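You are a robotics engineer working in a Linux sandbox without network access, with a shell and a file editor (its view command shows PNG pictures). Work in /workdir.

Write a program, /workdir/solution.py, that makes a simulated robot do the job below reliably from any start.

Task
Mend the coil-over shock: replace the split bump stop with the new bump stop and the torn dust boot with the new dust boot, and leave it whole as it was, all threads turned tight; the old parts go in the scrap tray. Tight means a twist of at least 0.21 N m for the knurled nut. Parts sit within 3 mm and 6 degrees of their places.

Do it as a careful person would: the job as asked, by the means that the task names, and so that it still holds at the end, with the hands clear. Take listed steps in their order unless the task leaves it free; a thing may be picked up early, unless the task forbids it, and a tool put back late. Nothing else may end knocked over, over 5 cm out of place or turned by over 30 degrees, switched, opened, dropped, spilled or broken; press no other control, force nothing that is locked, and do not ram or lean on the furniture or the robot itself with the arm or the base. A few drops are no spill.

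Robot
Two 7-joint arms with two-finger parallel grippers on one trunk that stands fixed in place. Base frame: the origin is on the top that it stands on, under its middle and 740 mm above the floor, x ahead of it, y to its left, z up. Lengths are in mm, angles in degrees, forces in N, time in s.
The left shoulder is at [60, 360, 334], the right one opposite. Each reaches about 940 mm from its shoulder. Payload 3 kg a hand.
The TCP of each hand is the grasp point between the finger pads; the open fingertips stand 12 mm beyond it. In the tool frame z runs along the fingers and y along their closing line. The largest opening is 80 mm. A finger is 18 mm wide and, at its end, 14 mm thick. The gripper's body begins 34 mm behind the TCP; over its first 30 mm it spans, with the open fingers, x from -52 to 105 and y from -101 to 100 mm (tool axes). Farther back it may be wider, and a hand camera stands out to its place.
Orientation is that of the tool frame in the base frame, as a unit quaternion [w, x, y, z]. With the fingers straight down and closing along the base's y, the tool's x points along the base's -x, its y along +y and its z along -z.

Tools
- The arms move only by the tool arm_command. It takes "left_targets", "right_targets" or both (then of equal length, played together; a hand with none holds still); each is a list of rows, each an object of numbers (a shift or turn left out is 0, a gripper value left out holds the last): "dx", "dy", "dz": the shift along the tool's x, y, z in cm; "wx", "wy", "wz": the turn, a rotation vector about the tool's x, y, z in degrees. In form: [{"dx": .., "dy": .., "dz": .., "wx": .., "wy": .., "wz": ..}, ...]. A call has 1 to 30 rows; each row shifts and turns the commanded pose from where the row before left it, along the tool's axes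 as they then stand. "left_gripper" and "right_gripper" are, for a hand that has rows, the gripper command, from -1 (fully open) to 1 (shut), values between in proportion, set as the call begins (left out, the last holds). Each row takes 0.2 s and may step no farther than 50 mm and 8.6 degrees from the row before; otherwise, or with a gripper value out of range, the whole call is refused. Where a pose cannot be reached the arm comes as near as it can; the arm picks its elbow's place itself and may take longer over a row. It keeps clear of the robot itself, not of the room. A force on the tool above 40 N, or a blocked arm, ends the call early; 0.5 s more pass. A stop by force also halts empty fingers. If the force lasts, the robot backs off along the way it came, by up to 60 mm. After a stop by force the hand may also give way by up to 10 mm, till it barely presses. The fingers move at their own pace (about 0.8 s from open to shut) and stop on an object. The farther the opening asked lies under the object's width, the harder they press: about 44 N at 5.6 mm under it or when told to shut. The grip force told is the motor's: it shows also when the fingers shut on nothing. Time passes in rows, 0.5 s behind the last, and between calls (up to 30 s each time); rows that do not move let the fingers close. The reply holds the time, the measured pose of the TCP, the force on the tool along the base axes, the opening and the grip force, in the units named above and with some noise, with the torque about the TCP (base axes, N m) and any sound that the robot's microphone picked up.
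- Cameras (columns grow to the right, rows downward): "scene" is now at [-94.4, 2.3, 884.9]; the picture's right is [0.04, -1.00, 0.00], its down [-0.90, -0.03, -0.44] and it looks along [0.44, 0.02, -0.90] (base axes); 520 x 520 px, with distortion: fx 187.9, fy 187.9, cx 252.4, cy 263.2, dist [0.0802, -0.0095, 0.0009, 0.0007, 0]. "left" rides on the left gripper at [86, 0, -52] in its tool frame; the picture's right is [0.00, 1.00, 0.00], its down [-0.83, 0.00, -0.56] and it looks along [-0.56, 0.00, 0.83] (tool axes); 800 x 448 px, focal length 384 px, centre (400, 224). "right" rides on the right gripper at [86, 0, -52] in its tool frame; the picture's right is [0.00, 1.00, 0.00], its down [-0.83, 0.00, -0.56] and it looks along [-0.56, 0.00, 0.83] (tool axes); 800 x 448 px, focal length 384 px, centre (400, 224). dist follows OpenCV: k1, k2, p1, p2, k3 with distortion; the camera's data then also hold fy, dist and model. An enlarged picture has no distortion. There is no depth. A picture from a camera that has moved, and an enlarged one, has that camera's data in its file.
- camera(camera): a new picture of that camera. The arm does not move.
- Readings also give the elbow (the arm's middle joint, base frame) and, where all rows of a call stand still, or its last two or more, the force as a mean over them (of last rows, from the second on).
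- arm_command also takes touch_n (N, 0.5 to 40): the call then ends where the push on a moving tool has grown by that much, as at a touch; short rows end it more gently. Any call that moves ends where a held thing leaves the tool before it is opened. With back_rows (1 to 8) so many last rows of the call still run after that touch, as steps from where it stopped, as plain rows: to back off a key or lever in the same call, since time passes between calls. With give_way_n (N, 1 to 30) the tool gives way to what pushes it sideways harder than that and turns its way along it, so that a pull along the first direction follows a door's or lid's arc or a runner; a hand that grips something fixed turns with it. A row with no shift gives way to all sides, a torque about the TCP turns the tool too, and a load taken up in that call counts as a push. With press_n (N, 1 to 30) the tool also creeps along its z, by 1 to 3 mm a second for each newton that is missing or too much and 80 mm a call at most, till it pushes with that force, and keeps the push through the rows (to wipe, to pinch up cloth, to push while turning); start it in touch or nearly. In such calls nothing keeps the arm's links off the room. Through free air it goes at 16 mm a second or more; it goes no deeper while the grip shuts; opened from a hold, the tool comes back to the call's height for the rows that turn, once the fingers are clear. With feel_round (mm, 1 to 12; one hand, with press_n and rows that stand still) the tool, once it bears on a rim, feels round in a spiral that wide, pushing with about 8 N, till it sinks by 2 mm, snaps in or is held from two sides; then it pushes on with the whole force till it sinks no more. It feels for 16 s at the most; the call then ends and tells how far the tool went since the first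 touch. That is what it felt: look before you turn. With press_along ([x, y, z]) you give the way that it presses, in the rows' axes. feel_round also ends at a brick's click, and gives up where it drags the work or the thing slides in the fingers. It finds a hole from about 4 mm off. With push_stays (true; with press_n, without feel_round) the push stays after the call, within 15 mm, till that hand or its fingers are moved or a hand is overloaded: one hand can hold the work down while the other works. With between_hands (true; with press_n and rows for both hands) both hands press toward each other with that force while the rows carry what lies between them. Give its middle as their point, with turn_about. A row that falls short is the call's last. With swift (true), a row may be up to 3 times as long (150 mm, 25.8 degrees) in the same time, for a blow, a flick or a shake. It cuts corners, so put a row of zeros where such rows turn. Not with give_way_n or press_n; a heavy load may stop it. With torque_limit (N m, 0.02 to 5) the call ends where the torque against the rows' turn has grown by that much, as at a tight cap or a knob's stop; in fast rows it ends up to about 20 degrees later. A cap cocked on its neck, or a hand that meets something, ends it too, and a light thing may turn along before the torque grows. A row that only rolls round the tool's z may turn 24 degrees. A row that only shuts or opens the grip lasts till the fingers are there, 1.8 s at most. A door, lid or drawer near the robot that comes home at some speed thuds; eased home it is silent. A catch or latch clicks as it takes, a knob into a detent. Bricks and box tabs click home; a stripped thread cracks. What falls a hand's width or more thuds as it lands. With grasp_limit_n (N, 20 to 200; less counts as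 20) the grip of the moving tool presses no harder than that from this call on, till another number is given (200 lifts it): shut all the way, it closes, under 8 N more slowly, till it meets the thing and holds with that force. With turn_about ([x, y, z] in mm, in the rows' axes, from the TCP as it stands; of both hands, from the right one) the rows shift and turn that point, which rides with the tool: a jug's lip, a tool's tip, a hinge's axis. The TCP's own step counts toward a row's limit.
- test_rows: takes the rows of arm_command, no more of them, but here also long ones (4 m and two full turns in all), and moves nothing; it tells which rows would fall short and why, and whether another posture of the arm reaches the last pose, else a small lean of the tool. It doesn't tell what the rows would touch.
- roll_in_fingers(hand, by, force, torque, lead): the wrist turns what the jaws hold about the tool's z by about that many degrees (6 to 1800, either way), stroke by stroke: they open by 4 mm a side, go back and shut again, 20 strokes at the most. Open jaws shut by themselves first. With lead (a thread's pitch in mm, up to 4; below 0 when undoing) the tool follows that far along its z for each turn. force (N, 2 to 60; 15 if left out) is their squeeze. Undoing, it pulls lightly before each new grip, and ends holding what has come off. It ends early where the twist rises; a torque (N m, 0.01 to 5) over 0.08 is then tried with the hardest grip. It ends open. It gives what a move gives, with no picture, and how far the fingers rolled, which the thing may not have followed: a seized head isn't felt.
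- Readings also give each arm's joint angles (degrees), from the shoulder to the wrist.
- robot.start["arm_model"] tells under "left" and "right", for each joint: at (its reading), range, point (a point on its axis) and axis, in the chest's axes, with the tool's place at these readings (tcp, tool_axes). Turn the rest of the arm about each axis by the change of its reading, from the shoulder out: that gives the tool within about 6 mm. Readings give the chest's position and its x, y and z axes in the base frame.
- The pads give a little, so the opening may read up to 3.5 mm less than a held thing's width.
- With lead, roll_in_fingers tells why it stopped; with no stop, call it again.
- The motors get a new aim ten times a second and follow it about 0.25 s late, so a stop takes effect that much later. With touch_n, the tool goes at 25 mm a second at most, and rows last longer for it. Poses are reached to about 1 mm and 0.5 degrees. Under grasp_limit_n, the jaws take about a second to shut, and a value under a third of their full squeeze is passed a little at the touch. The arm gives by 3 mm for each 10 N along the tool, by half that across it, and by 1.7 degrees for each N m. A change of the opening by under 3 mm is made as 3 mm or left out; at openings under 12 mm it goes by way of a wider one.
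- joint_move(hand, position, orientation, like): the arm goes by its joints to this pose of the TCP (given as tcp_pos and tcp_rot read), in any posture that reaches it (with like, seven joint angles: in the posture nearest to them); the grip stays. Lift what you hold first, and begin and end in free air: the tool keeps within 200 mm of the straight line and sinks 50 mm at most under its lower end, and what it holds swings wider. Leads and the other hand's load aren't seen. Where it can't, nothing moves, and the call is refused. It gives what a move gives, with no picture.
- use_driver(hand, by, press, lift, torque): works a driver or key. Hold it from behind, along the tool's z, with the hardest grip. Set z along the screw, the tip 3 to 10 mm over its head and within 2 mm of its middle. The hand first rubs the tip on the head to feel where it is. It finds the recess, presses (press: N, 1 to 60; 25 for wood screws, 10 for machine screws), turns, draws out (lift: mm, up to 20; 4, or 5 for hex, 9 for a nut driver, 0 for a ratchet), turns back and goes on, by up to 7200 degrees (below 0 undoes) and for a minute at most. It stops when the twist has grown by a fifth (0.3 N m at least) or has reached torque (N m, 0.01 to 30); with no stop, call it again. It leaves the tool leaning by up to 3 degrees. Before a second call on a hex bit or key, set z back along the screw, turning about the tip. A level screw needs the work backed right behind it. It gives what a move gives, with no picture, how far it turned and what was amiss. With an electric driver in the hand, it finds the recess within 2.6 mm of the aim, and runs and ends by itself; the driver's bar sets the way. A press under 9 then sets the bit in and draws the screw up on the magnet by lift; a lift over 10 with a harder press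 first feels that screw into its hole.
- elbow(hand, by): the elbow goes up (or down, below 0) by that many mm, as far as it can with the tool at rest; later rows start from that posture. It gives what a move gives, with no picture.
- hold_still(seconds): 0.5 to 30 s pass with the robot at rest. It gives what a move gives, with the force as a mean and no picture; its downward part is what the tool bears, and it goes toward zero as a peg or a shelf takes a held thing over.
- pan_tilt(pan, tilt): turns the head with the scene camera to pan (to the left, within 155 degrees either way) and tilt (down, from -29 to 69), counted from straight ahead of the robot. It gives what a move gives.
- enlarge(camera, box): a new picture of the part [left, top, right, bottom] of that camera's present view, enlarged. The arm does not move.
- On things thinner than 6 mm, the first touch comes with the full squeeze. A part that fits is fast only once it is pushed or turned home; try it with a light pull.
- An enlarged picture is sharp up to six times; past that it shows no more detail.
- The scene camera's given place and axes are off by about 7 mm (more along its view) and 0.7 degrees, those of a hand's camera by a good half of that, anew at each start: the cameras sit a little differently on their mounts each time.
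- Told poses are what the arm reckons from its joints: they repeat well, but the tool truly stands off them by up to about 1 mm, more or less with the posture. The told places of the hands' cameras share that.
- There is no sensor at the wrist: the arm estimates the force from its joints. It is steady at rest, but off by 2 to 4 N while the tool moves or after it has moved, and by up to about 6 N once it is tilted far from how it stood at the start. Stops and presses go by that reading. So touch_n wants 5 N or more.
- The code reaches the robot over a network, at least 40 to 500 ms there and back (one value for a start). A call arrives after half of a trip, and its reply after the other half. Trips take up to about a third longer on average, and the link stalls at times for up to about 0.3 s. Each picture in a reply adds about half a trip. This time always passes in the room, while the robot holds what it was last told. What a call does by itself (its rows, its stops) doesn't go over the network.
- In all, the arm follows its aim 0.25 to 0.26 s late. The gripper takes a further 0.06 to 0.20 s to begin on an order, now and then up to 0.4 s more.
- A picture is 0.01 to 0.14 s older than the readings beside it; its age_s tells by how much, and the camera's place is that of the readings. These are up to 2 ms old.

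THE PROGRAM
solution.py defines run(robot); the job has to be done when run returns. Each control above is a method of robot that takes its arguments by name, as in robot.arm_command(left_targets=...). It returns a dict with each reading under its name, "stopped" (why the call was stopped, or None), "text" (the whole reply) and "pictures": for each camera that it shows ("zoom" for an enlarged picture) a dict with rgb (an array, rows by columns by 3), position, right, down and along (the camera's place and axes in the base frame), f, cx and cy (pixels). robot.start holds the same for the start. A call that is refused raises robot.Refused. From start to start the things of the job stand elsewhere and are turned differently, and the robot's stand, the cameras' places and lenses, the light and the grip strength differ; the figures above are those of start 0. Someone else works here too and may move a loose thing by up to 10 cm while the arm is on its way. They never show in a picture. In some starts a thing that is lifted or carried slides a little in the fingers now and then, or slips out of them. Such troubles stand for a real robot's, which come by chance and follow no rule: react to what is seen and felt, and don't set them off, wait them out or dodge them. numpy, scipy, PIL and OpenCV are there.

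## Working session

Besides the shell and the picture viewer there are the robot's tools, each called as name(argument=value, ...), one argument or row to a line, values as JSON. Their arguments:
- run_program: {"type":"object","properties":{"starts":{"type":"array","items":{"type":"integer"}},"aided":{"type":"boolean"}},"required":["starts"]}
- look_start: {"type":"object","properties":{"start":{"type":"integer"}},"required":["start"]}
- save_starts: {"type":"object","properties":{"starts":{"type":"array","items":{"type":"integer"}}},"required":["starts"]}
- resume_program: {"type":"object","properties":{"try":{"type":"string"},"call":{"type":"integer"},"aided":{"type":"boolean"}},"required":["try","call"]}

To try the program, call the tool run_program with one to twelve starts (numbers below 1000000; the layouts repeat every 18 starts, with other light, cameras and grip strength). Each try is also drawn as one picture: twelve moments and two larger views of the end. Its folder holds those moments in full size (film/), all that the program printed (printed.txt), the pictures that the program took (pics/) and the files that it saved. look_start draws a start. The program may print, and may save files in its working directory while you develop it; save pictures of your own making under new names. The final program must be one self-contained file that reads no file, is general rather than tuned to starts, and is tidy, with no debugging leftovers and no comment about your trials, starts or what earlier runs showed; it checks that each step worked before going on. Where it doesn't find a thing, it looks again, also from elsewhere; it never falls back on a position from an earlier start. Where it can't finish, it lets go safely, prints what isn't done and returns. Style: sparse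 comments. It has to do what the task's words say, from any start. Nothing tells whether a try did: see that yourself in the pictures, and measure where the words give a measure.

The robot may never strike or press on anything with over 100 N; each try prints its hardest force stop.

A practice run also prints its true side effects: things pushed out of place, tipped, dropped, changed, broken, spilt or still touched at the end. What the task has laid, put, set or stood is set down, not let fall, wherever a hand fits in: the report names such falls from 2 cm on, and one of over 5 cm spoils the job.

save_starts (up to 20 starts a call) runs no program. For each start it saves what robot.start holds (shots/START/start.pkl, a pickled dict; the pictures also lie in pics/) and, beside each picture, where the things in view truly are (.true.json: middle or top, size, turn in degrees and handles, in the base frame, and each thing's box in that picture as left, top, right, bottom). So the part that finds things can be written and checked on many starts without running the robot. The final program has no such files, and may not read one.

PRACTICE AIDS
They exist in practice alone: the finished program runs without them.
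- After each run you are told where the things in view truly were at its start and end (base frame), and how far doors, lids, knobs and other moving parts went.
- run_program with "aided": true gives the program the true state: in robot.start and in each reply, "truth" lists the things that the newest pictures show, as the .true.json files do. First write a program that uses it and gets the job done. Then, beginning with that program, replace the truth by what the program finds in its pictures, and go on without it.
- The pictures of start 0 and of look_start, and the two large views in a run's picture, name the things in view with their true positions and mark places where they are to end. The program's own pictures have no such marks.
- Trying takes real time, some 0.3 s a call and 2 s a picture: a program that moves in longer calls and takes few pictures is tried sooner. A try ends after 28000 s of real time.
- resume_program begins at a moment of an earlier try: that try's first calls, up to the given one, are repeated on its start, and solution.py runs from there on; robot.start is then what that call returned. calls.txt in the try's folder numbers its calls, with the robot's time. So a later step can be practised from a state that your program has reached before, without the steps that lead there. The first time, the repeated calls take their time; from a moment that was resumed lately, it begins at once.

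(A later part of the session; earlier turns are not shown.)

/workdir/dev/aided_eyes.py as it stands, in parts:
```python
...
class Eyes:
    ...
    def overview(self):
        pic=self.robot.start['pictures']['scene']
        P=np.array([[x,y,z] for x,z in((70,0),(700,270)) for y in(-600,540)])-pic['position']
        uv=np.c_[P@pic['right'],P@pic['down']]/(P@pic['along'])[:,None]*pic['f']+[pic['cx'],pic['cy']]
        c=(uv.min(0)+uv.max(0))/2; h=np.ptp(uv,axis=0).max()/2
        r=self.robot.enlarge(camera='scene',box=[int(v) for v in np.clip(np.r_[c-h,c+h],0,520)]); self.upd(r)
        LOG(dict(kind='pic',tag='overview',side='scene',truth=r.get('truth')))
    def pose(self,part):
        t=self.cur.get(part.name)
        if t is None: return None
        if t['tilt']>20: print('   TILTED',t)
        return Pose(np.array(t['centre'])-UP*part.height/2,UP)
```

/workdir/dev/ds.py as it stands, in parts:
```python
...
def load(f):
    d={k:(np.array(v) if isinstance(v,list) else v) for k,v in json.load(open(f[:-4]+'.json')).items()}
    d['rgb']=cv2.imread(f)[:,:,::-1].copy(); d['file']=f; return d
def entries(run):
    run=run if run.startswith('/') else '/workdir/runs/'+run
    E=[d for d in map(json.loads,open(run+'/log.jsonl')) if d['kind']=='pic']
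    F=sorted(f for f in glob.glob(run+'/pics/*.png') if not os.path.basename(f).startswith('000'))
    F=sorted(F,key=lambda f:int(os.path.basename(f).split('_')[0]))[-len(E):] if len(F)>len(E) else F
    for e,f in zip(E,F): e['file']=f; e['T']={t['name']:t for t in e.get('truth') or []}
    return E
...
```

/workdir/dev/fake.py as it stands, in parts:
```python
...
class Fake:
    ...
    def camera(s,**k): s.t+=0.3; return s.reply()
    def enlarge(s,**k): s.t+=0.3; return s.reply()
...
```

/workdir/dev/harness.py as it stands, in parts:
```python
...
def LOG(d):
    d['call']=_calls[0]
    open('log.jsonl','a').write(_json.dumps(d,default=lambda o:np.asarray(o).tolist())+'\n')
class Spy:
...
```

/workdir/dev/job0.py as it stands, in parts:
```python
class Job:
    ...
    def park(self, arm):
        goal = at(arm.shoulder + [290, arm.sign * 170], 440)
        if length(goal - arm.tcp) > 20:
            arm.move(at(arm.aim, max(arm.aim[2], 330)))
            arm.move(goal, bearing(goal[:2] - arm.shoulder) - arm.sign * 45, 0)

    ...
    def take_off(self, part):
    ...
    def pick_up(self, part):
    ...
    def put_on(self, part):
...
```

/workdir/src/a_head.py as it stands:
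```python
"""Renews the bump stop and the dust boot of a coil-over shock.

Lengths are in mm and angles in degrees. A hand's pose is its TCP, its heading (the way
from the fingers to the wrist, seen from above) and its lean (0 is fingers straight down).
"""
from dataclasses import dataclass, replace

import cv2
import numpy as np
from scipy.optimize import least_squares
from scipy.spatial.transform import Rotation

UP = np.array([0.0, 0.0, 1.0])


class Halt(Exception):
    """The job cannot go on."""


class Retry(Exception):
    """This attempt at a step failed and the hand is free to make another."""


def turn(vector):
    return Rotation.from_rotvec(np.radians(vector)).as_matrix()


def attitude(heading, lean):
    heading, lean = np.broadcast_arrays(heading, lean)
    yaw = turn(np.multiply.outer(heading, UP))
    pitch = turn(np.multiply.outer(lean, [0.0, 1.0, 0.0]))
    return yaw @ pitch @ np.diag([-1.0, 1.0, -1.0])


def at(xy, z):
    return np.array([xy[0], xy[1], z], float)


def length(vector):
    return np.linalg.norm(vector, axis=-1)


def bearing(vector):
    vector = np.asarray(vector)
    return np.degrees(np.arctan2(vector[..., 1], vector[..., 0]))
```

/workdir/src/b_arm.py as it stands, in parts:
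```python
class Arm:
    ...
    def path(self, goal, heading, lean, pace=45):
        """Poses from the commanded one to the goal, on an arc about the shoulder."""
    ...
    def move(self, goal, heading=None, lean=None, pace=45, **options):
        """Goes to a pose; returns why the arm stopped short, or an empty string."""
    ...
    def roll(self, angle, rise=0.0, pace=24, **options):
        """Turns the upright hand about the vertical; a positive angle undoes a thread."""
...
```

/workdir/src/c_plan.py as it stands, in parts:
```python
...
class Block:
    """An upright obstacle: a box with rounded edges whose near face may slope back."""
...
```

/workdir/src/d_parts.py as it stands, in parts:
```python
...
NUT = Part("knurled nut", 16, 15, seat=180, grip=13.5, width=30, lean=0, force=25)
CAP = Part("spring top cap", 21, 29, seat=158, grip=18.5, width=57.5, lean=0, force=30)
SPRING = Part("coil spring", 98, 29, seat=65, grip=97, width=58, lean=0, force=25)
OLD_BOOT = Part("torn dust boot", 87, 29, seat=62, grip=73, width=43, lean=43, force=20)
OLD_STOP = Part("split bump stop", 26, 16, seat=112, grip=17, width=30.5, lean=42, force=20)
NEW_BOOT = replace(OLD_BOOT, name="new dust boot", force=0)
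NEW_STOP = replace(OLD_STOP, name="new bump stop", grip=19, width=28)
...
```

View /tmp/m.png

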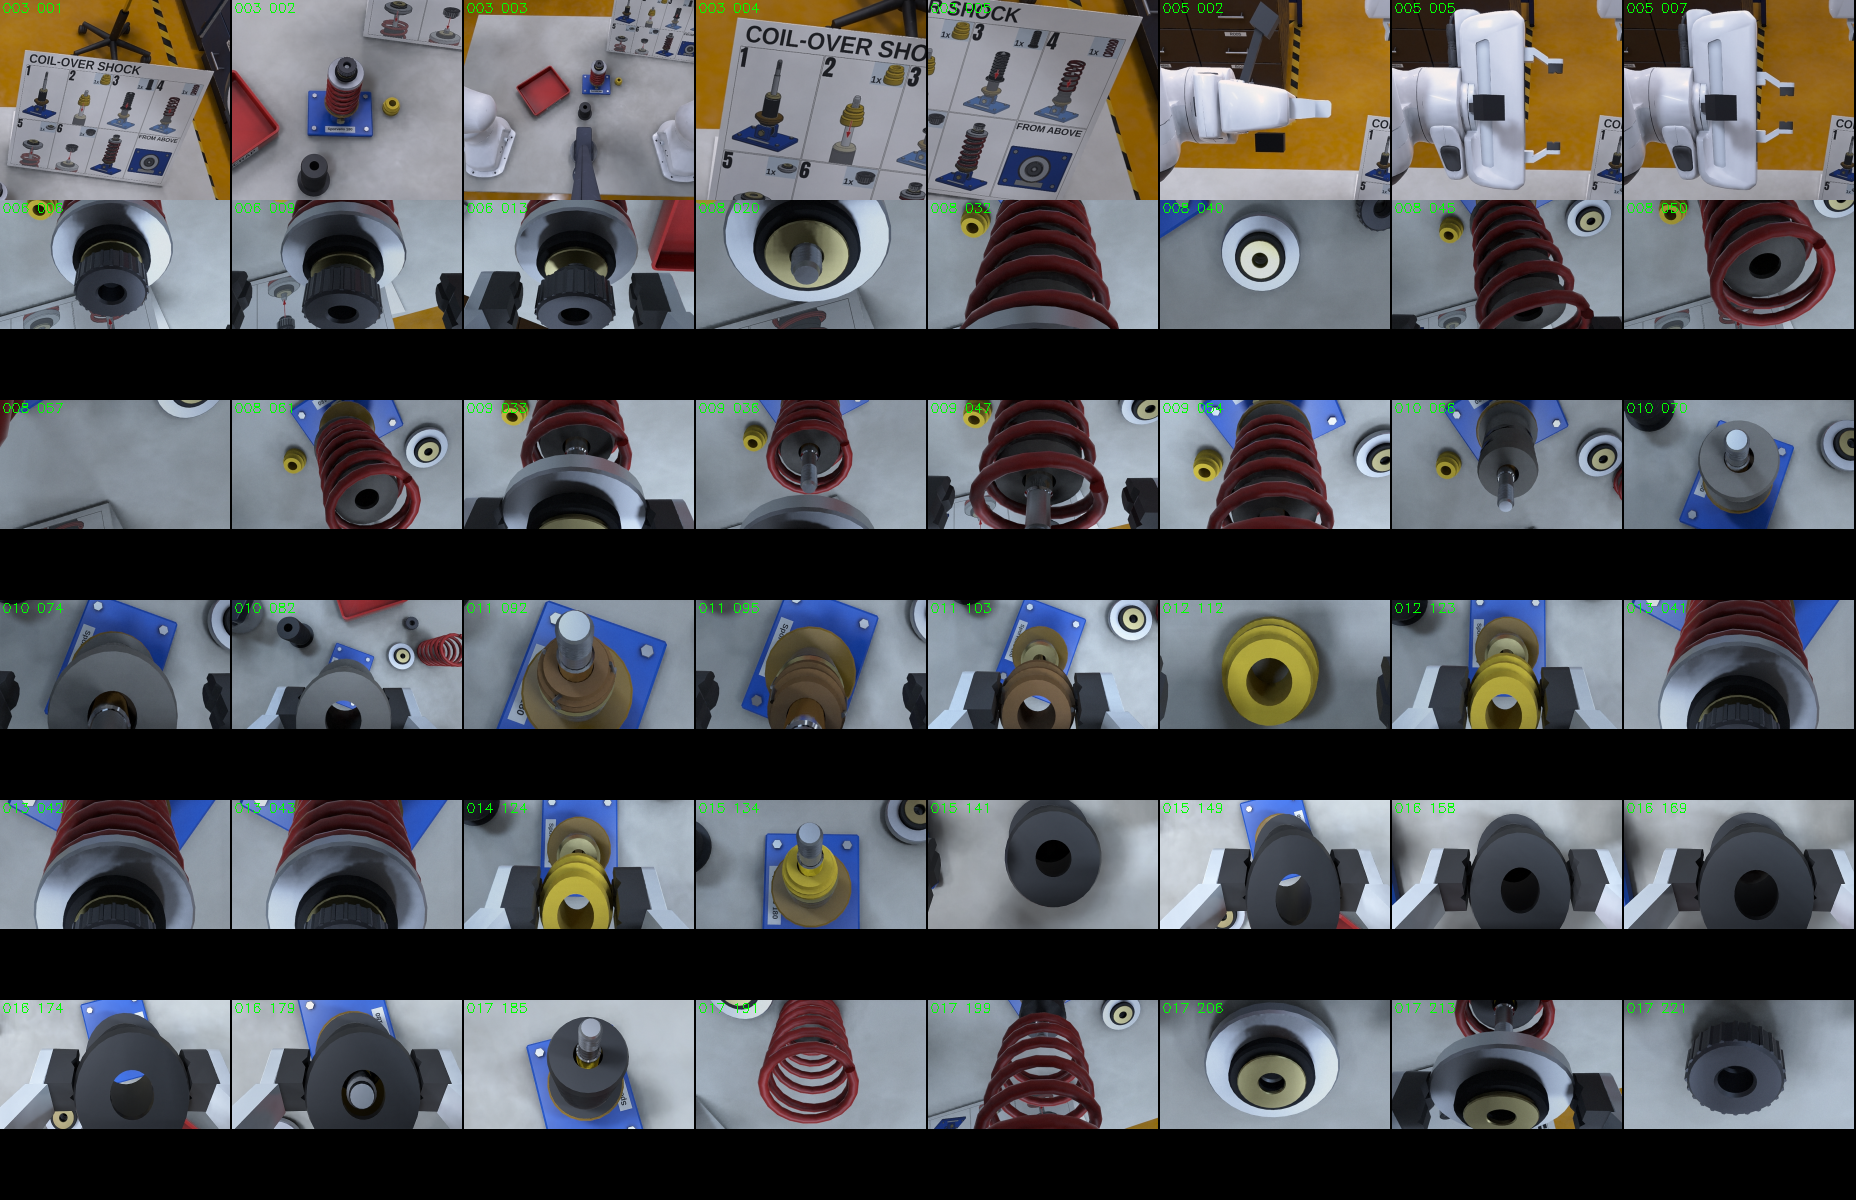

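```bash
cd /workdir; cat > dev/e2.py <<'E'
def zoom_at(job, P, half, tag):
    arm=job.right
    pic=job.robot.camera(camera='right')['pictures']['right']; LOG(dict(kind='pic',tag='side full',side='right'))
    d=np.asarray(P)-pic['position']; z=d@pic['along']; uv=np.array([d@pic['right'],d@pic['down']])/z*pic['f']+[pic['cx'],pic['cy']]
    h=half/z*pic['f']
    box=[int(max(0,uv[0]-h*1.78)),int(max(0,uv[1]-h)),int(min(800,uv[0]+h*1.78)),int(min(448,uv[1]+h))]
    r=job.robot.enlarge(camera='right',box=box); LOG(dict(kind='pic',tag=tag,side='right',truth=r.get('truth')))
def show(job):
    arm,part=job.left,job.held
    back=arm.aim.copy(),arm.heading
    arm.move(at(back[0],330))
    for z,tag in((360,'side'),(480,'under')):
        arm.move([400,60,z+part.grip-part.height/2],-90)
        zoom_at(job,arm.tcp-UP*(part.grip-part.height/2),max(36,part.height*0.62),tag+':'+part.name)
    arm.move(at(back[0],330),back[1]); arm.move(back[0])
def shock(job,tag):
    r=job.right; back=r.aim.copy()
    r.move([330,-210,400],90,-56); r.move([330,-210,330]); 
    zoom_at(job,[330,0,150],60,'shock top '+tag); zoom_at(job,[330,0,50],60,'shock low '+tag)
    r.move(back+UP*0)
def run(robot):
    np.set_printoptions(suppress=True, precision=1)
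    job=Job(Spy(robot))
    for arm in job.arms: job.park(arm)
    job.eyes.overview(); T=job.eyes.T
    job.axis = np.array(T[NUT.name]['centre'][:2])
    job.leaflet = Block(np.array(T['leaflet']['centre'][:2]), 265, half=(97, 210), yaw=T['leaflet']['yaw'] + 90, slope=0.51)
    job.tray = Block(np.array(T['w scrap']['top'][:2]), 35, half=(85, 75), yaw=T['w scrap']['yaw'])
    for part in NEW_STOP, NEW_BOOT: job.loose[part] = job.eyes.pose(part)
    r=job.right
    def come(): r.move([400,-530,400],90,-56); r.move([400,-210,400]); print(r.tcp,r.joints)
    def go(): r.move([400,-530,400])
    come(); shock(job,'whole'); go()
    for part in NUT, CAP, SPRING, OLD_BOOT, OLD_STOP:
        job.take_off(part)
        job.left.move(at(job.left.aim,330)); job.left.move([400,60,400],-90); come(); show(job)
        if part in (OLD_STOP,OLD_BOOT): job.left.move([400,200,400]); shock(job,part.name)
        go()
        (job.scrap if part in (OLD_BOOT, OLD_STOP) else job.set_aside)(part)
    for part in NEW_STOP, NEW_BOOT:
        job.pick_up(part)
        job.left.move(at(job.left.aim,330)); job.left.move([400,60,400],-90); come(); show(job); go()
        job.put_on(part)
E
cat src/a_head.py src/b_arm.py src/c_plan.py src/d_parts.py dev/harness.py dev/aided_eyes.py dev/job0.py dev/e2.py > solution.py
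sed -i 's/^    d=np.asarray(P)-pic/    d=np.asarray(P)-pic/' solution.py
python3 dev/fake.py /workdir/solution.py 8 2>&1 | grep -v held | tail -40
```

```text
  stroke 0 [330.    0.  197.7] rise 3.0 [0. 0. 0.] 30.0 [330.0, 0.0, 188.0]
  stroke 1 [330.    0.  198.9] rise 3.0 [0. 0. 0.] 30.0 [330.0, 0.0, 189.2]
  stroke 2 [330.    0.  200.1] rise 3.0 [0. 0. 0.] 30.0 [330.0, 0.0, 190.4]
  stroke 3 [330.    0.  201.3] rise 2.9 [0. 0. 0.] 30.0 [330.0, 0.0, 191.6]
  stroke 4 [330.    0.  202.6] rise 3.0 [0. 0. 0.] 30.0 [330.0, 0.0, 192.8]
[ 400. -210.  400.] [   2.9  -36.9   -2.9  152.8   57.2   74.7 -111.3]
  aside [180.   5.   0.] -141.33308572577977 33.996938543429735
  touched at [ 0.  0. -6.] [0. 0. 0.]
  placed {'name': 'knurled nut', 'centre': [180.0, 5.0, 8.0], 'size': [30.0, 30.0, 16.0], 'yaw': -90.0, 'tilt': 0, 'foot_top_z': [180.0, 196.0]}
  grip spring top cap 58.0 0.1 [0. 0. 0.] at [330.    0.  176.5]
[ 400. -210.  400.] [   2.9  -36.9   -2.9  152.8   57.2   74.7 -111.3]
  aside [ 195. -130.    0.] -89.60256129278329 50.88813313675561
  touched at [ 0.  0. -6.] [0. 0. 0.]
  placed {'name': 'spring top cap', 'centre': [195.0, -130.0, 10.5], 'size': [58.0, 58.0, 21.0], 'yaw': -90.0, 'tilt': 0, 'foot_top_z': [158.0, 179.0]}
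  grip coil spring 58.0 0.1 [0. 0. 0.] at [330.   0. 162.]
  boot now {'name': 'torn dust boot', 'centre': [330.0, 0.0, 106.0], 'size': [58.0, 58.0, 87.0], 'yaw': -90.0, 'tilt': 0, 'foot_top_z': [62.0, 149.0]}
[ 400. -210.  400.] [   2.9  -36.9   -2.9  152.8   57.2   74.7 -111.3]
  aside [540. 230.   0.] -90.17630750171287 61.54819649682861
  touched at [ 0.  0. -6.] [0. 0. 0.]
  placed {'name': 'coil spring', 'centre': [540.0, 230.0, 49.0], 'size': [58.0, 58.0, 98.0], 'yaw': -90.0, 'tilt': 0, 'foot_top_z': [65.0, 163.0]}
  grip torn dust boot 43 0.1 [0. 0. 0.] at [330.   0. 135.]
[ 400. -210.  400.] [   2.9  -36.9   -2.9  152.8   57.2   74.7 -111.3]
  scrap [344.5 353.8   4. ] -61.28185773089263 43 28.677987016009972
  touched at [-0. -0. -6.] [0. 0. 0.]
  placed {'name': 'torn dust boot', 'centre': [344.6, 353.8, 43.5], 'size': [58.0, 58.0, 87.0], 'yaw': -90.0, 'tilt': 0, 'foot_top_z': [62.0, 149.0]}
  grip split bump stop 32 0.1 [0. 0. 0.] at [330.   0. 129.]
[ 400. -210.  400.] [   2.9  -36.9   -2.9  152.8   57.2   74.7 -111.3]
  scrap [402.1 314.1   4. ] -27.67377934885664 30 9.042939940024226
  touched at [ 0. -0. -6.] [0. 0. 0.]
  placed {'name': 'split bump stop', 'centre': [402.1, 314.1, 13.0], 'size': [32, 32, 26], 'tilt': 0, 'yaw': 0}
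  pick new bump stop left -145.84911052222833 42 31.805270964806454
  grip new bump stop 32.0 0.1 [0. 0. 0.] at [ 426. -296.   19.]
[ 400. -210.  400.] [   2.9  -36.9   -2.9  152.8   57.2   74.7 -111.3]
  down [-0.  0. -5.] [0. 0. 0.]
  on {'name': 'new bump stop', 'centre': [330.0, -0.0, 120.0], 'size': [32.0, 32.0, 26.0], 'yaw': -108.0, 'tilt': 0, 'foot_top_z': [0.0, 26.0]}
  pick new dust boot left -88.0251495690709 43 45.5382677732693
  grip new dust boot 43 0.1 [0. 0. 0.] at [ 376. -146.   73.]
[ 400. -210.  400.] [   2.9  -36.9   -2.9  152.8   57.2   74.7 -111.3]
  down [-0. -0. -5.] [0. 0. 0.]
  on {'name': 'new dust boot', 'centre': [330.0, -0.0, 100.5], 'size': [58.0, 58.0, 87.0], 'yaw': 48.0, 'tilt': 0, 'foot_top_z': [0.0, 87.0]}
```

```bash
cd /workdir; sed -i 's/r.move(\[330,-210,400\],90,-56); r.move(\[330,-210,330\]); /r.move([400,-210,190],100,-48); print(r.tcp,r.joints)/' dev/e2.py
cat src/a_head.py src/b_arm.py src/c_plan.py src/d_parts.py dev/harness.py dev/aided_eyes.py dev/job0.py dev/e2.py > solution.py
python3 dev/fake.py /workdir/solution.py 8 2>&1 | grep -i -A1 -E "unreach|190"|head
```

```text
[ 400. -210.  190.] [   7.1   -9.3   -0.8  156.9   61.6   57.3 -140.6]
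  stroke 0 [330.    0.  197.7] rise 3.0 [0. 0. 0.] 30.0 [330.0, 0.0, 188.0]
--
  stroke 2 [330.    0.  200.1] rise 3.0 [0. 0. 0.] 30.0 [330.0, 0.0, 190.4]
  stroke 3 [330.    0.  201.3] rise 2.9 [0. 0. 0.] 30.0 [330.0, 0.0, 191.6]
--
[ 400. -210.  190.] [   7.1   -9.3   -0.8  156.9   61.6   57.3 -140.6]
  scrap [344.5 353.8   4. ] -61.28185773089263 43 28.677987016009972
--
[ 400. -210.  190.] [   7.1   -9.3   -0.8  156.9   61.6   57.3 -140.6]
```

run_program(
  starts=[8],
  aided=true,
)

```text
start 8: the program ran to its end; ended at 526 s after 350 calls; force stops 0; side effects: none; picture: runs/026_start8/film.png
truly, at the start (base frame, mm): new bump stop middle [426.0, -296.0, 13.0], turned -108.0 degrees; new dust boot middle [376.0, -146.0, 44.0], turned 48.0 degrees; coil spring middle [330.0, 0.0, 114.0], turned -90.0 degrees; spring top cap middle [330.0, 0.0, 169.0], turned -90.0 degrees; knurled nut middle [330.0, 0.0, 188.0], turned -90.0 degrees; torn dust boot middle [330.0, 0.0, 106.0], turned -90.0 degrees; w scrap top [362.0, 304.0, 4.0], turned -108.0 degrees; leaflet middle [586.0, -95.0, 133.0], turned -93.0 degrees
truly, at the end (base frame, mm): new bump stop middle [330.0, 0.0, 125.0], turned -46.0 degrees; new dust boot middle [330.0, 0.0, 106.0], turned 47.0 degrees; coil spring middle [540.0, 230.0, 49.0], turned -92.0 degrees; spring top cap middle [195.0, -130.0, 11.0], turned -37.0 degrees; knurled nut middle [180.0, 6.0, 8.0], turned -116.0 degrees; split bump stop middle [403.0, 313.0, 17.0], turned -54.0 degrees; torn dust boot middle [345.0, 354.0, 48.0], turned -63.0 degrees; w scrap top [362.0, 304.0, 4.0], turned -108.0 degrees; leaflet middle [586.0, -95.0, 133.0], turned -93.0 degrees; scrap tray middle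 [362.0, 304.0, 18.0], turned -108.0 degrees
   4. ] -61.28185773089263 43 28.677987016009972
  held over tray [-0.4  0.3  0.1] tilt 0 w 44.2
  held near tray [-0.6  0.2 -0.4] tilt 0 w 44.2
   [230] stop: stopped in row 1 (left hand): the force on the tool changed by as much as was asked; the c
  touched at [ 0.2  0.2 -0.2] [ 1.3 -0.1  0.5]
  placed {'name': 'torn dust boot', 'centre': [345.0, 354.0, 48.0], 'size': [58.0, 58.0, 87.0], 'yaw': -63.0, 'tilt': 0, 'foot_top_z': [4.0, 91.0]}
  grip split bump stop 29.9 22.8 [1.3 0.7 1.4] at [329.8   0.1 128.9]
  held gripped [ 0.2 -0.1  0.1] tilt 0 w 29.9
  held lifted [ 0.5 -0.1  0. ] tilt 0 w 31.5
[ 399.8 -209.5  399.1] [ 41.1 -46.6 -34.2 155.9  36.7  55.9 -95.7]
[ 400.3 -209.7  190.2] [  63.8  -18.   -58.1  158.5   49.    46.  -132.3]
  scrap [402.1 314.1   4. ] -27.67377934885664 30 9.042939940024226
  held over tray [0.5 0.2 0. ] tilt 12 w 31.5
  held near tray [ 1.1 -0.4 -0.1] tilt 12 w 31.5
   [272] stop: stopped in row 1 (left hand): the force on the tool changed by as much as was asked; the c
  touched at [ 0.6 -0.6  1.7] [0.7 0.6 0.6]
  placed {'name': 'split bump stop', 'centre': [403.0, 313.0, 17.0], 'size': [32.0, 32.0, 26.0], 'yaw': -54.0, 'tilt': 0, 'foot_top_z': [4.0, 30.0]}
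  pick new bump stop left -145.84911052222833 42 31.805270964806454
  grip new bump stop 26.9 17.2 [ 1.6 -1.3  1.5] at [ 426.2 -296.2   19.6]
  held gripped [-0.2  0.2 -0.6] tilt 0 w 26.9
  held lifted [-0.2 -0.6 -0.4] tilt 0 w 26.7
[ 399.3 -209.9  399.9] [ 39.3 -45.7 -32.8 155.5  38.   57.3 -96.6]
  held over rod [0.5 0.  0.3] tilt 0 w 26.5
  held at rod [-0.4  0.1 -0.5] tilt 0 w 26.5
   [308] stop: stopped in row 2 (left hand): the force on the tool changed by as much as was asked; the c
  down [-0.4  0.1 42.1] [ 2.2 -0.8  1.6]
  felt [-0.8  0.1 -1.2] [ 5.7 -2.5  6.3]
  on {'name': 'new bump stop', 'centre': [330.0, 0.0, 125.0], 'size': [32.0, 32.0, 26.0], 'yaw': -46.0, 'tilt': 0, 'foot_top_z': [112.0, 138.0]}
  pick new dust boot left -88.0251495690709 43 45.5382677732693
  grip new dust boot 41.9 1.0 [ 0.9 -0.6  1.1] at [ 376.2 -146.    72.9]
  held gripped [-0.2  0.   0.6] tilt 0 w 41.9
  held lifted [-0.4 -1.3  0.6] tilt 0 w 41.9
[ 399.3 -209.6  400.2] [ 39.3 -45.7 -32.8 155.5  38.2  57.3 -96.8]
  held over rod [ 0.2  0.2 -1.7] tilt 0 w 41.6
  held at rod [ 0.3 -0.1 -0.7] tilt 0 w 41.9
  down [ 0.4 -0.4 -4.2] [4.  0.7 4.7]
  on {'name': 'new dust boot', 'centre': [330.0, 0.0, 106.0], 'size': [58.0, 58.0, 87.0], 'yaw': 47.0, 'tilt': 0, 'foot_top_z': [62.0, 149.0]}
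```

```bash
cd /workdir; python3 dev/ds.py 4 0.6 '^side:|^under|^shock' 026_start8
```

```text
20
```

View /tmp/m.png

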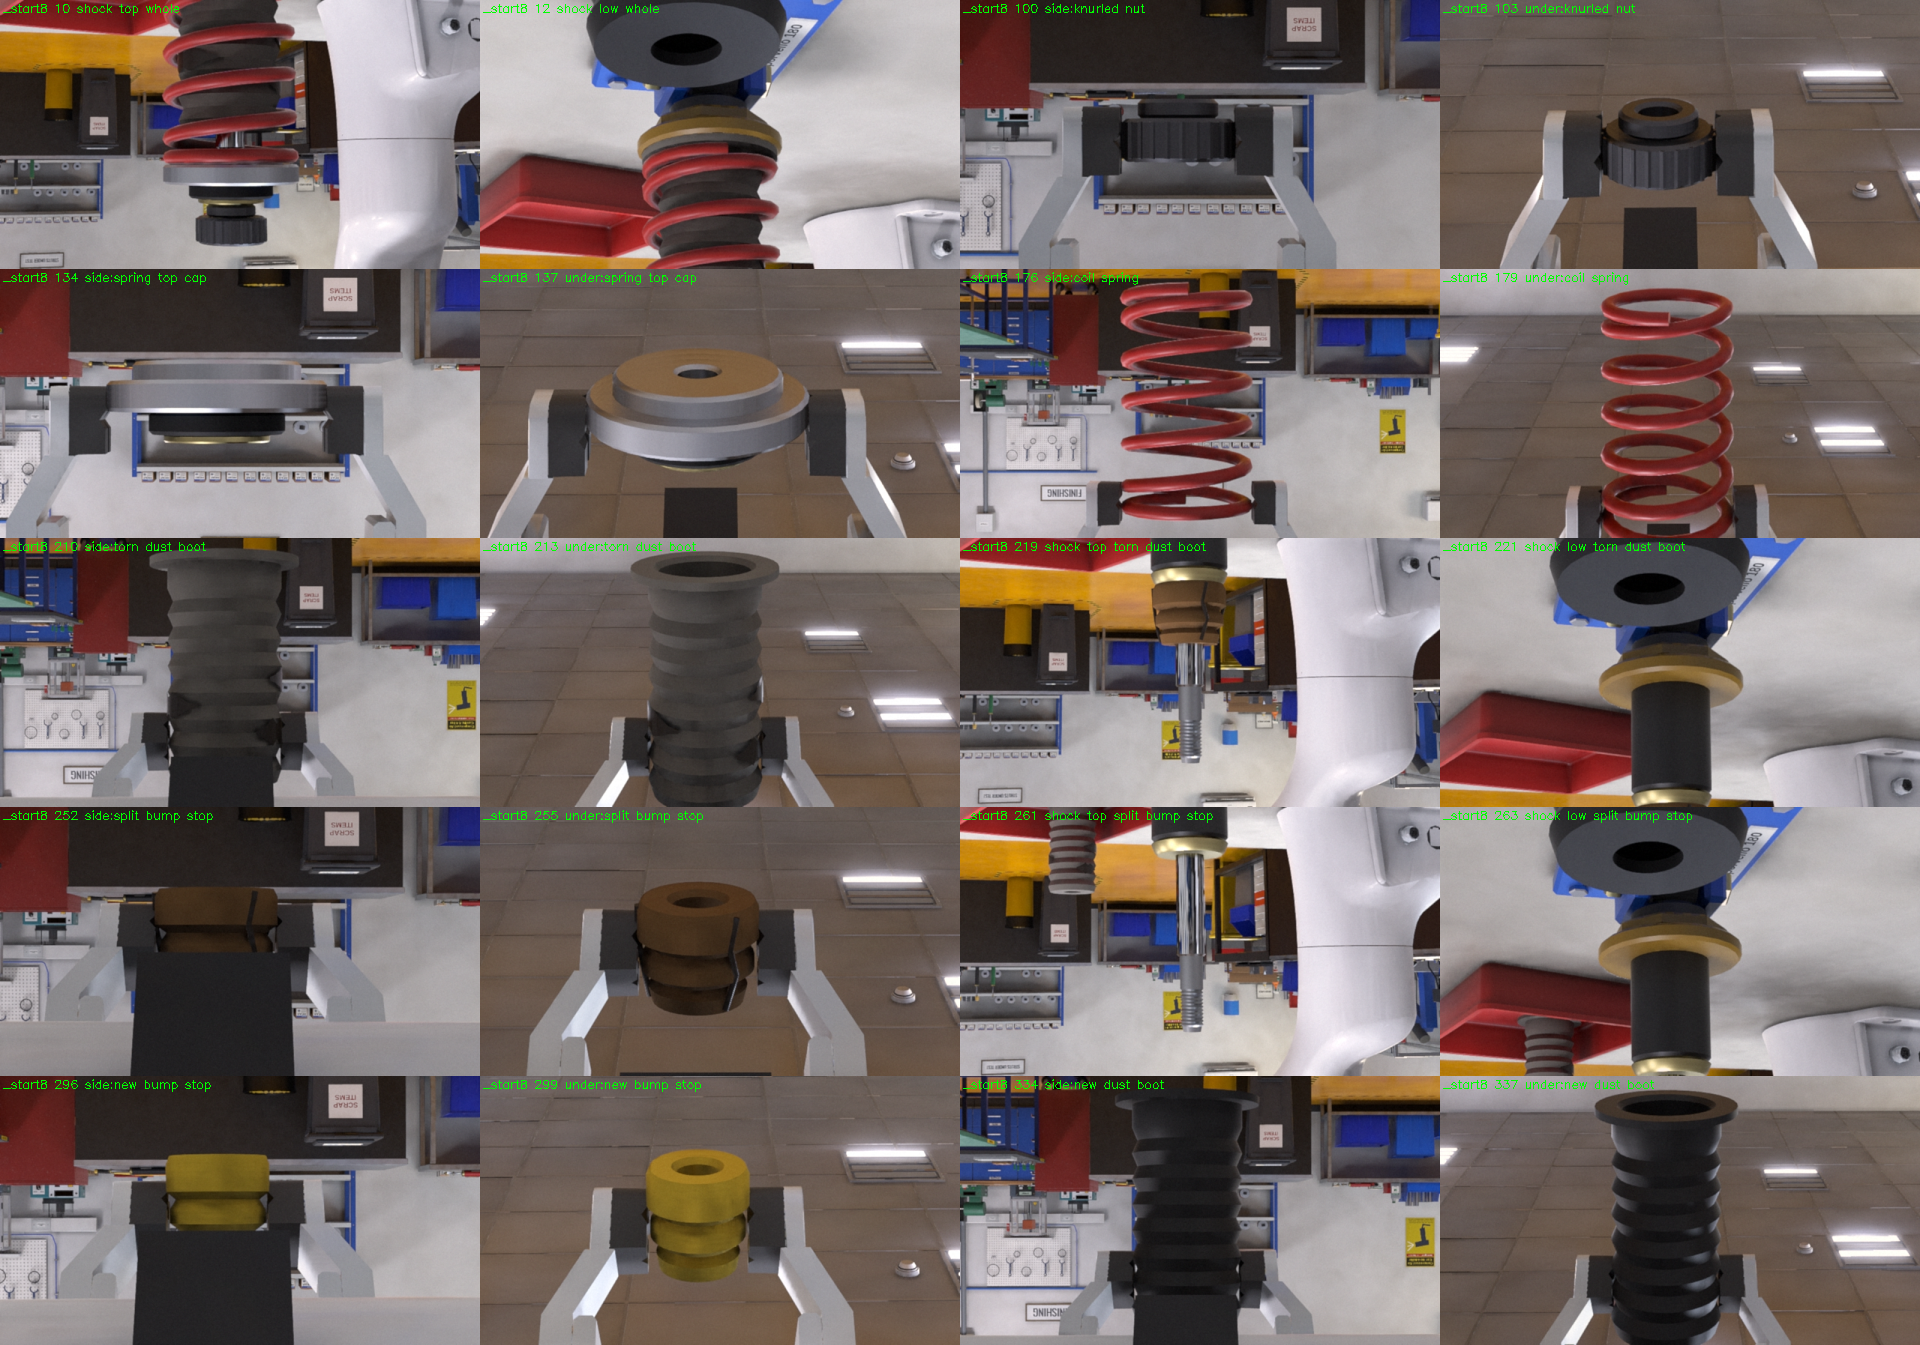

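```bash
cd /workdir; cat > src/d_parts.py <<'E'
@dataclass
class Pose:
    """Where a thing's foot is and how it is turned; its own z is its axis."""
    foot: np.ndarray
    frame: np.ndarray

    @classmethod
    def upright(cls, foot, yaw=0.0):
        return cls(np.array(foot, float), turn(UP * yaw))

    @property
    def axis(self):
        return self.frame[:, 2]

    @property
    def tilt(self):
        return np.degrees(np.arccos(np.clip(self.axis[2], -1, 1)))

    def point(self, height):
        return self.foot + height * self.axis

    def outward(self, points):
        return points @ self.frame.T + self.foot

    def inward(self, points):
        return (points - self.foot) @ np.linalg.inv(self.frame).T

    def moved(self, shift, rotation=np.eye(3), about=np.zeros(3)):
        return Pose(rotation @ (self.foot - about) + about + shift, rotation @ self.frame)


def circle(angles):
    """Outward and forward unit vectors on a level circle."""
    c, s = np.cos(angles), np.sin(angles)
    return np.stack([c, s, 0 * c], -1), np.stack([-s, c, 0 * c], -1)


class Lathe:
    """A solid of revolution, given by the corners (radius, height) of its section."""
    yaws = (0,)

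    def __init__(self, *corners):
        self.corners = np.array(corners, float)
        self.section = np.zeros((800, 200), np.uint8)
        cv2.fillPoly(self.section, [np.round(self.corners * 4).astype(np.int32)], 1)
        self.section = cv2.erode(self.section, np.ones((3, 3)))

    def contains(self, points):
        rows = np.clip(np.round(points[..., 2] * 4), 0, 799).astype(int)
        columns = np.minimum(np.round(length(points[..., :2]) * 4), 199).astype(int)
        return (self.section[rows, columns] > 0) & (points[..., 2] > 0)

    def edges(self, eye):
        """Points and tangents of the rims and of the outline as seen from the eye."""
        points, tangents = [], []
        for (r, z), (next_r, next_z) in zip(self.corners, np.roll(self.corners, -1, 0)):
            out, forward = circle(np.linspace(0, 2 * np.pi, int(16 + 1.5 * r) * (r > 0), endpoint=False))
            points.append(r * out + z * UP)
            tangents.append(forward)
            if abs(next_z - z) < 2:
                continue
            flare = (next_r - r) / (next_z - z)
            cosine = (r + flare * (eye[2] - z)) / (length(eye[:2]) + 1e-6)
            if abs(cosine) < 1:
                count = int(abs(next_z - z) / 2)
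                heights = (np.arange(count)[:, None] + 0.5) / count * (next_z - z)
                for out in circle(np.arctan2(eye[1], eye[0]) + np.array([-1, 1]) * np.arccos(cosine))[0]:
                    points.append(r * out + z * UP + heights * (flare * out + UP))
                    tangents.append(np.tile(flare * out + UP, (count, 1)))
        return np.vstack(points), np.vstack(tangents)


class Coil:
    """A right-handed wire helix, given by its height after so many turns."""
    yaws = range(0, 360, 30)

    def __init__(self, radius, wire, turns, heights):
        self.radius, self.wire, self.turns, self.heights = radius, wire, turns, heights
        self.corners = np.array([[radius + wire, heights[0] - wire], [radius + wire, heights[-1] + wire]])

    def contains(self, points):
        phase = bearing(points) / 360 % 1
        nearest = phase + np.round(np.interp(points[..., 2], self.heights, self.turns) - phase)
        rise = points[..., 2] - np.interp(nearest, self.turns, self.heights, left=-99, right=-99)
        return np.hypot(length(points[..., :2]) - self.radius, rise) < self.wire - 0.4

    def edges(self, eye):
        turns = np.arange(0, self.turns[-1], 0.025)
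        out, _ = circle(2 * np.pi * turns)
        middle = self.radius * out + np.outer(np.interp(turns, self.turns, self.heights), UP)
        tangents = np.gradient(middle, axis=0)
        side = np.cross(tangents, middle - eye)
        side *= self.wire / length(side)[:, None]
        return np.vstack([middle + side, middle - side]), np.vstack([tangents, tangents])


class Frame:
    """Straight edges round closed outlines."""
    yaws = (0,)

    def __init__(self, *outlines, spacing=4):
        points, tangents = [], []
        for outline in map(np.array, outlines):
            for start, end in zip(outline, np.roll(outline, -1, 0)):
                count = max(1, int(length(end - start) / spacing))
                points.append(start + np.outer((np.arange(count) + 0.5) / count, end - start))
                tangents.append(np.tile(end - start, (count, 1)))
        self.points, self.tangents = np.vstack(points), np.vstack(tangents)

    def contains(self, points):
        return np.zeros(points.shape[:-1], bool)

    def edges(self, eye):
        return self.points, self.tangents


def rectangle(x, y, z):
    return np.array([[x, y, z], [-x, y, z], [-x, -y, z], [x, -y, z]], float)
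E
cat > src/e_view.py <<'E'
class View:
    """A picture with its camera. The lens is the camera's offset from its told place, in its own axes."""

    def __init__(self, picture, lens=np.zeros(6)):
        self.rgb = picture["rgb"].astype(np.float32)
        self.f, self.middle = picture["f"], np.array([picture["cx"], picture["cy"]])
        self.told = Pose(np.array(picture["position"]), np.c_[picture["right"], picture["down"], picture["along"]])
        self.correct(lens)
        self.open = np.ones(self.rgb.shape[:2], np.uint8)
        self.open[:3] = self.open[-3:] = self.open[:, :3] = self.open[:, -3:] = 0
        smooth = cv2.GaussianBlur(self.rgb, (0, 0), 0.9)
        level = 8 * (cv2.GaussianBlur(self.rgb.mean(2), (0, 0), 5)[..., None] + 25)
        across, down = cv2.Sobel(smooth, -1, 1, 0) / level, cv2.Sobel(smooth, -1, 0, 1) / level
        self.sharp = np.dstack([(across * across).mean(2), (across * down).mean(2), (down * down).mean(2)])
        soft = self.sharp / (self.sharp[..., :1] + self.sharp[..., 2:] + EDGE ** 2)
        self.soft = cv2.GaussianBlur(soft, (0, 0), 1.0)

    def correct(self, lens):
        self.camera = Pose(self.told.outward(lens[:3]), self.told.frame @ turn(lens[3:]))

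    def project(self, points):
        local = (points - self.camera.foot) @ self.camera.frame
        return local[..., :2] / np.maximum(local[..., 2:], 1) * self.f + self.middle

    def on_level(self, pixels, z):
        flat = (np.asarray(pixels) - self.middle) / self.f
        rays = np.concatenate([flat, np.ones_like(flat[..., :1])], -1) @ self.camera.frame.T
        return self.camera.foot + rays * (z - self.camera.foot[2]) / np.minimum(rays[..., 2:], -0.02)

    def scale(self, point):
        """Millimetres per pixel at a point."""
        return max((point - self.camera.foot) @ self.camera.axis, 30) / self.f

    def hull(self, points, grow=0):
        mask = np.zeros_like(self.open)
        pixels = np.clip(self.project(points), -9999, 9999).round().astype(np.int32)
        cv2.fillConvexPoly(mask, cv2.convexHull(pixels), 1)
        return cv2.dilate(mask, np.ones((2 * grow + 1,) * 2)) > 0

    def sample(self, image, pixels):
        grid = pixels.reshape(-1, pixels.shape[-2], 2).astype(np.float32)
        return cv2.remap(image, grid, None, cv2.INTER_LINEAR).reshape(pixels.shape[:-1] + image.shape[2:])

    def contrast(self, tensor, pixels, normals):
        """Squared contrast across the expected edges, less that along them."""
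        xx, xy, yy = np.moveaxis(self.sample(tensor, pixels), -1, 0)
        x, y = np.moveaxis(normals, -1, 0)
        return np.maximum((xx - yy) * (x * x - y * y) + 4 * xy * x * y, 0)

    def outline(self, shape, pose, others=()):
        """The edge points of a shape that this view can show, and their normals in the picture."""
        points, tangents = shape.edges(pose.inward(self.camera.foot))
        points, tangents = pose.outward(points), tangents @ pose.frame.T
        shown = self.sample(self.open, self.project(points)) > 0 if len(points) else []
        points, tangents = points[shown], tangents[shown]
        sight = self.camera.foot - points
        sight /= length(sight)[:, None]
        rays = points[:, None] + sight[:, None] * np.geomspace(1, 200, 64)[:, None]
        shown = length(np.cross(sight, tangents)) > 0.3 * length(tangents)
        for solid, place in [(shape, pose), *others]:
            shown &= ~solid.contains(place.inward(rays)).any(1)
        points, tangents = points[shown], tangents[shown]
        ahead = self.project(points + 0.01 * tangents) - self.project(points)
        return points, ahead[:, ::-1] * [1, -1] / length(ahead)[:, None]

    def match(self, points, normals, reach):
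        """For each expected edge point, where the picture has that edge and how surely (0 to 1)."""
        steps = np.arange(-reach - 0.5, reach + 0.6, 0.5)
        pixels = self.project(points)
        power = self.contrast(self.sharp, pixels + steps[:, None, None] * normals, normals)
        power = cv2.GaussianBlur(power.astype(np.float32), (1, 3), 0)
        before, here, after = power[:-2], power[1:-1], power[2:]
        sure = here / (here + EDGE ** 2) * (here >= before) * (here > after)
        best = (sure * np.exp(-(steps[1:-1, None] / reach) ** 2)).argmax(0), np.arange(len(points))
        bend = np.minimum(before[best] - 2 * here[best] + after[best], -1e-12)
        offset = steps[1:-1][best[0]] + np.clip(0.25 * (before[best] - after[best]) / bend, -0.25, 0.25)
        return pixels + offset[:, None] * normals, sure[best]

    def search(self, shape, poses, shifts, others=()):
        """The best of these poses under any of these shifts, with the share of its edges that show."""
        best = 0, poses[0]
        for pose in poses:
            points, normals = self.outline(shape, pose, others)
            if len(points) < 15:
                continue
            some = slice(None, None, len(points) // 200 + 1)
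            scores = self.contrast(self.soft, self.project(points[some] + shifts[:, None]), normals[some]).mean(1)
            if scores.max() > best[0]:
                best = scores.max(), pose.moved(shifts[scores.argmax()])
        return best

    def fit(self, shape, pose, doubt, others=()):
        """Refines a pose; doubt tells how far it may shift along and turn about the base axes."""
        start, change, doubt = pose, np.zeros(6), np.array(doubt, float)
        about = pose.point(shape.corners[:, 1].mean()) if hasattr(shape, "corners") else pose.foot
        for reach in 5, 3, 2, 2:
            points, normals = self.outline(shape, pose, others)
            if len(points) < 15:
                return 0, pose
            targets, sure = self.match(points, normals, reach)
            local = pose.inward(points)

            def misses(change):
                pixels = self.project(start.moved(change[:3], turn(change[3:]), about).outward(local))
                return ((pixels - targets) * normals).sum(1)

            change = solve(misses, change, doubt, sure, reach / 3)
            pose = start.moved(change[:3], turn(change[3:]), about)
        return np.mean(sure * np.exp(-(misses(change) / 1.2) ** 2)), pose


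EDGE = 0.02


def solve(misses, values, doubt, weights, spread):
    """Robust least squares that holds each value near zero as far as its doubt asks."""
    slopes = np.stack([misses(values + 0.01 * unit) - misses(values) for unit in np.eye(len(values))], 1) / 0.01
    for _ in range(5):
        now = misses(values)
        weighted = slopes.T * weights / (1 + (now / spread) ** 2) ** 2 / 4
        values = values - np.linalg.solve(weighted @ slopes + np.diag(doubt ** -2), weighted @ now + values / doubt ** 2)
    return values


def lattice(step, *reaches):
    """Shifts up to these reaches along x, y and z."""
    lines = [step * np.arange(-int(reach / step), int(reach / step) + 1) for reach in reaches]
    return np.stack(np.meshgrid(*lines), -1).reshape(-1, len(reaches))
E
cat > dev/vl.py <<'E'
import sys; sys.path.insert(0,'/workdir/dev')
import glob as _g
for _f in sorted(_g.glob('/workdir/src/[a-f]*.py')): exec(compile(open(_f).read(),_f,'exec'))
from ds import entries,load
np.set_printoptions(suppress=True,precision=2,linewidth=200)
def draw(view,items,scale=2,box=None,gamma=0.6,text='',size=None):
    im=(255*(view.rgb/255)**gamma).astype(np.uint8)[:,:,::-1]
    P=[view.project(view.outline(*it)[0]) for it in items]
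    if box is None:
        A=np.vstack(P) if P and len(np.vstack(P)) else np.array([[0,0],im.shape[1::-1]])
        c=(A.min(0)+A.max(0))/2; h=np.ptp(A,axis=0).max()/2*1.15+8; box=np.r_[c-h,c+h]
    if size: scale=size/(box[2]-box[0])
    W,H=int(round((box[2]-box[0])*scale)),int(round((box[3]-box[1])*scale))
    out=cv2.warpAffine(im,np.array([[scale,0,-box[0]*scale],[0,scale,-box[1]*scale]],float),(W,H),flags=cv2.INTER_CUBIC)
    for p in P:
        for q in (p-box[:2])*scale: cv2.circle(out,tuple(int(v) for v in np.round(q*8)),6,(0,255,0),-1,cv2.LINE_AA,3)
    cv2.putText(out,text,(2,12),0,0.42,(255,0,255),1)
    return out
def sheet(ims,cols,f='/tmp/m.png'):
    H=max(i.shape[0] for i in ims);W=max(i.shape[1] for i in ims)
    M=np.zeros((-(-len(ims)//cols)*H,cols*W,3),np.uint8)
    for k,i in enumerate(ims):
        r,c=divmod(k,cols); M[r*H:r*H+i.shape[0],c*W:c*W+i.shape[1]]=i
    cv2.imwrite(f,M)
RUNS=['023_start1','023_start2','023_start3','023_start4']+['025_start%d'%i for i in (5,6,7,8,9,10,11,12,13,14,16,17)]
E
cat > /tmp/t1.py <<'E'
exec(open('/workdir/dev/vl.py').read())
E=entries('026_start8')
ims=[]
for e in E:
    if e['tag'] in('side:knurled nut','side:spring top cap','under:new bump stop','side:coil spring','under:new dust boot','shock top split bump stop'):
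        p=load(e['file']); name=e['tag'].split(':')[-1]
        c=np.array(e['T'][name]['centre']) if name in e['T'] else np.array([330,0,150.])
        v=View(p); im=(255*(v.rgb/255)**0.55).astype(np.uint8)[::-1,::-1,::-1].copy()
        im=cv2.resize(im,None,fx=1.4,fy=1.4,interpolation=cv2.INTER_CUBIC)[:,250:870]
        cv2.putText(im,'%.4f mm/px'%(v.scale(c)/1.4),(2,14),0,0.5,(0,255,0),1)
        ims.append(im)
sheet(ims,3)
E
python3 /tmp/t1.py
```

```text
(no output)
```

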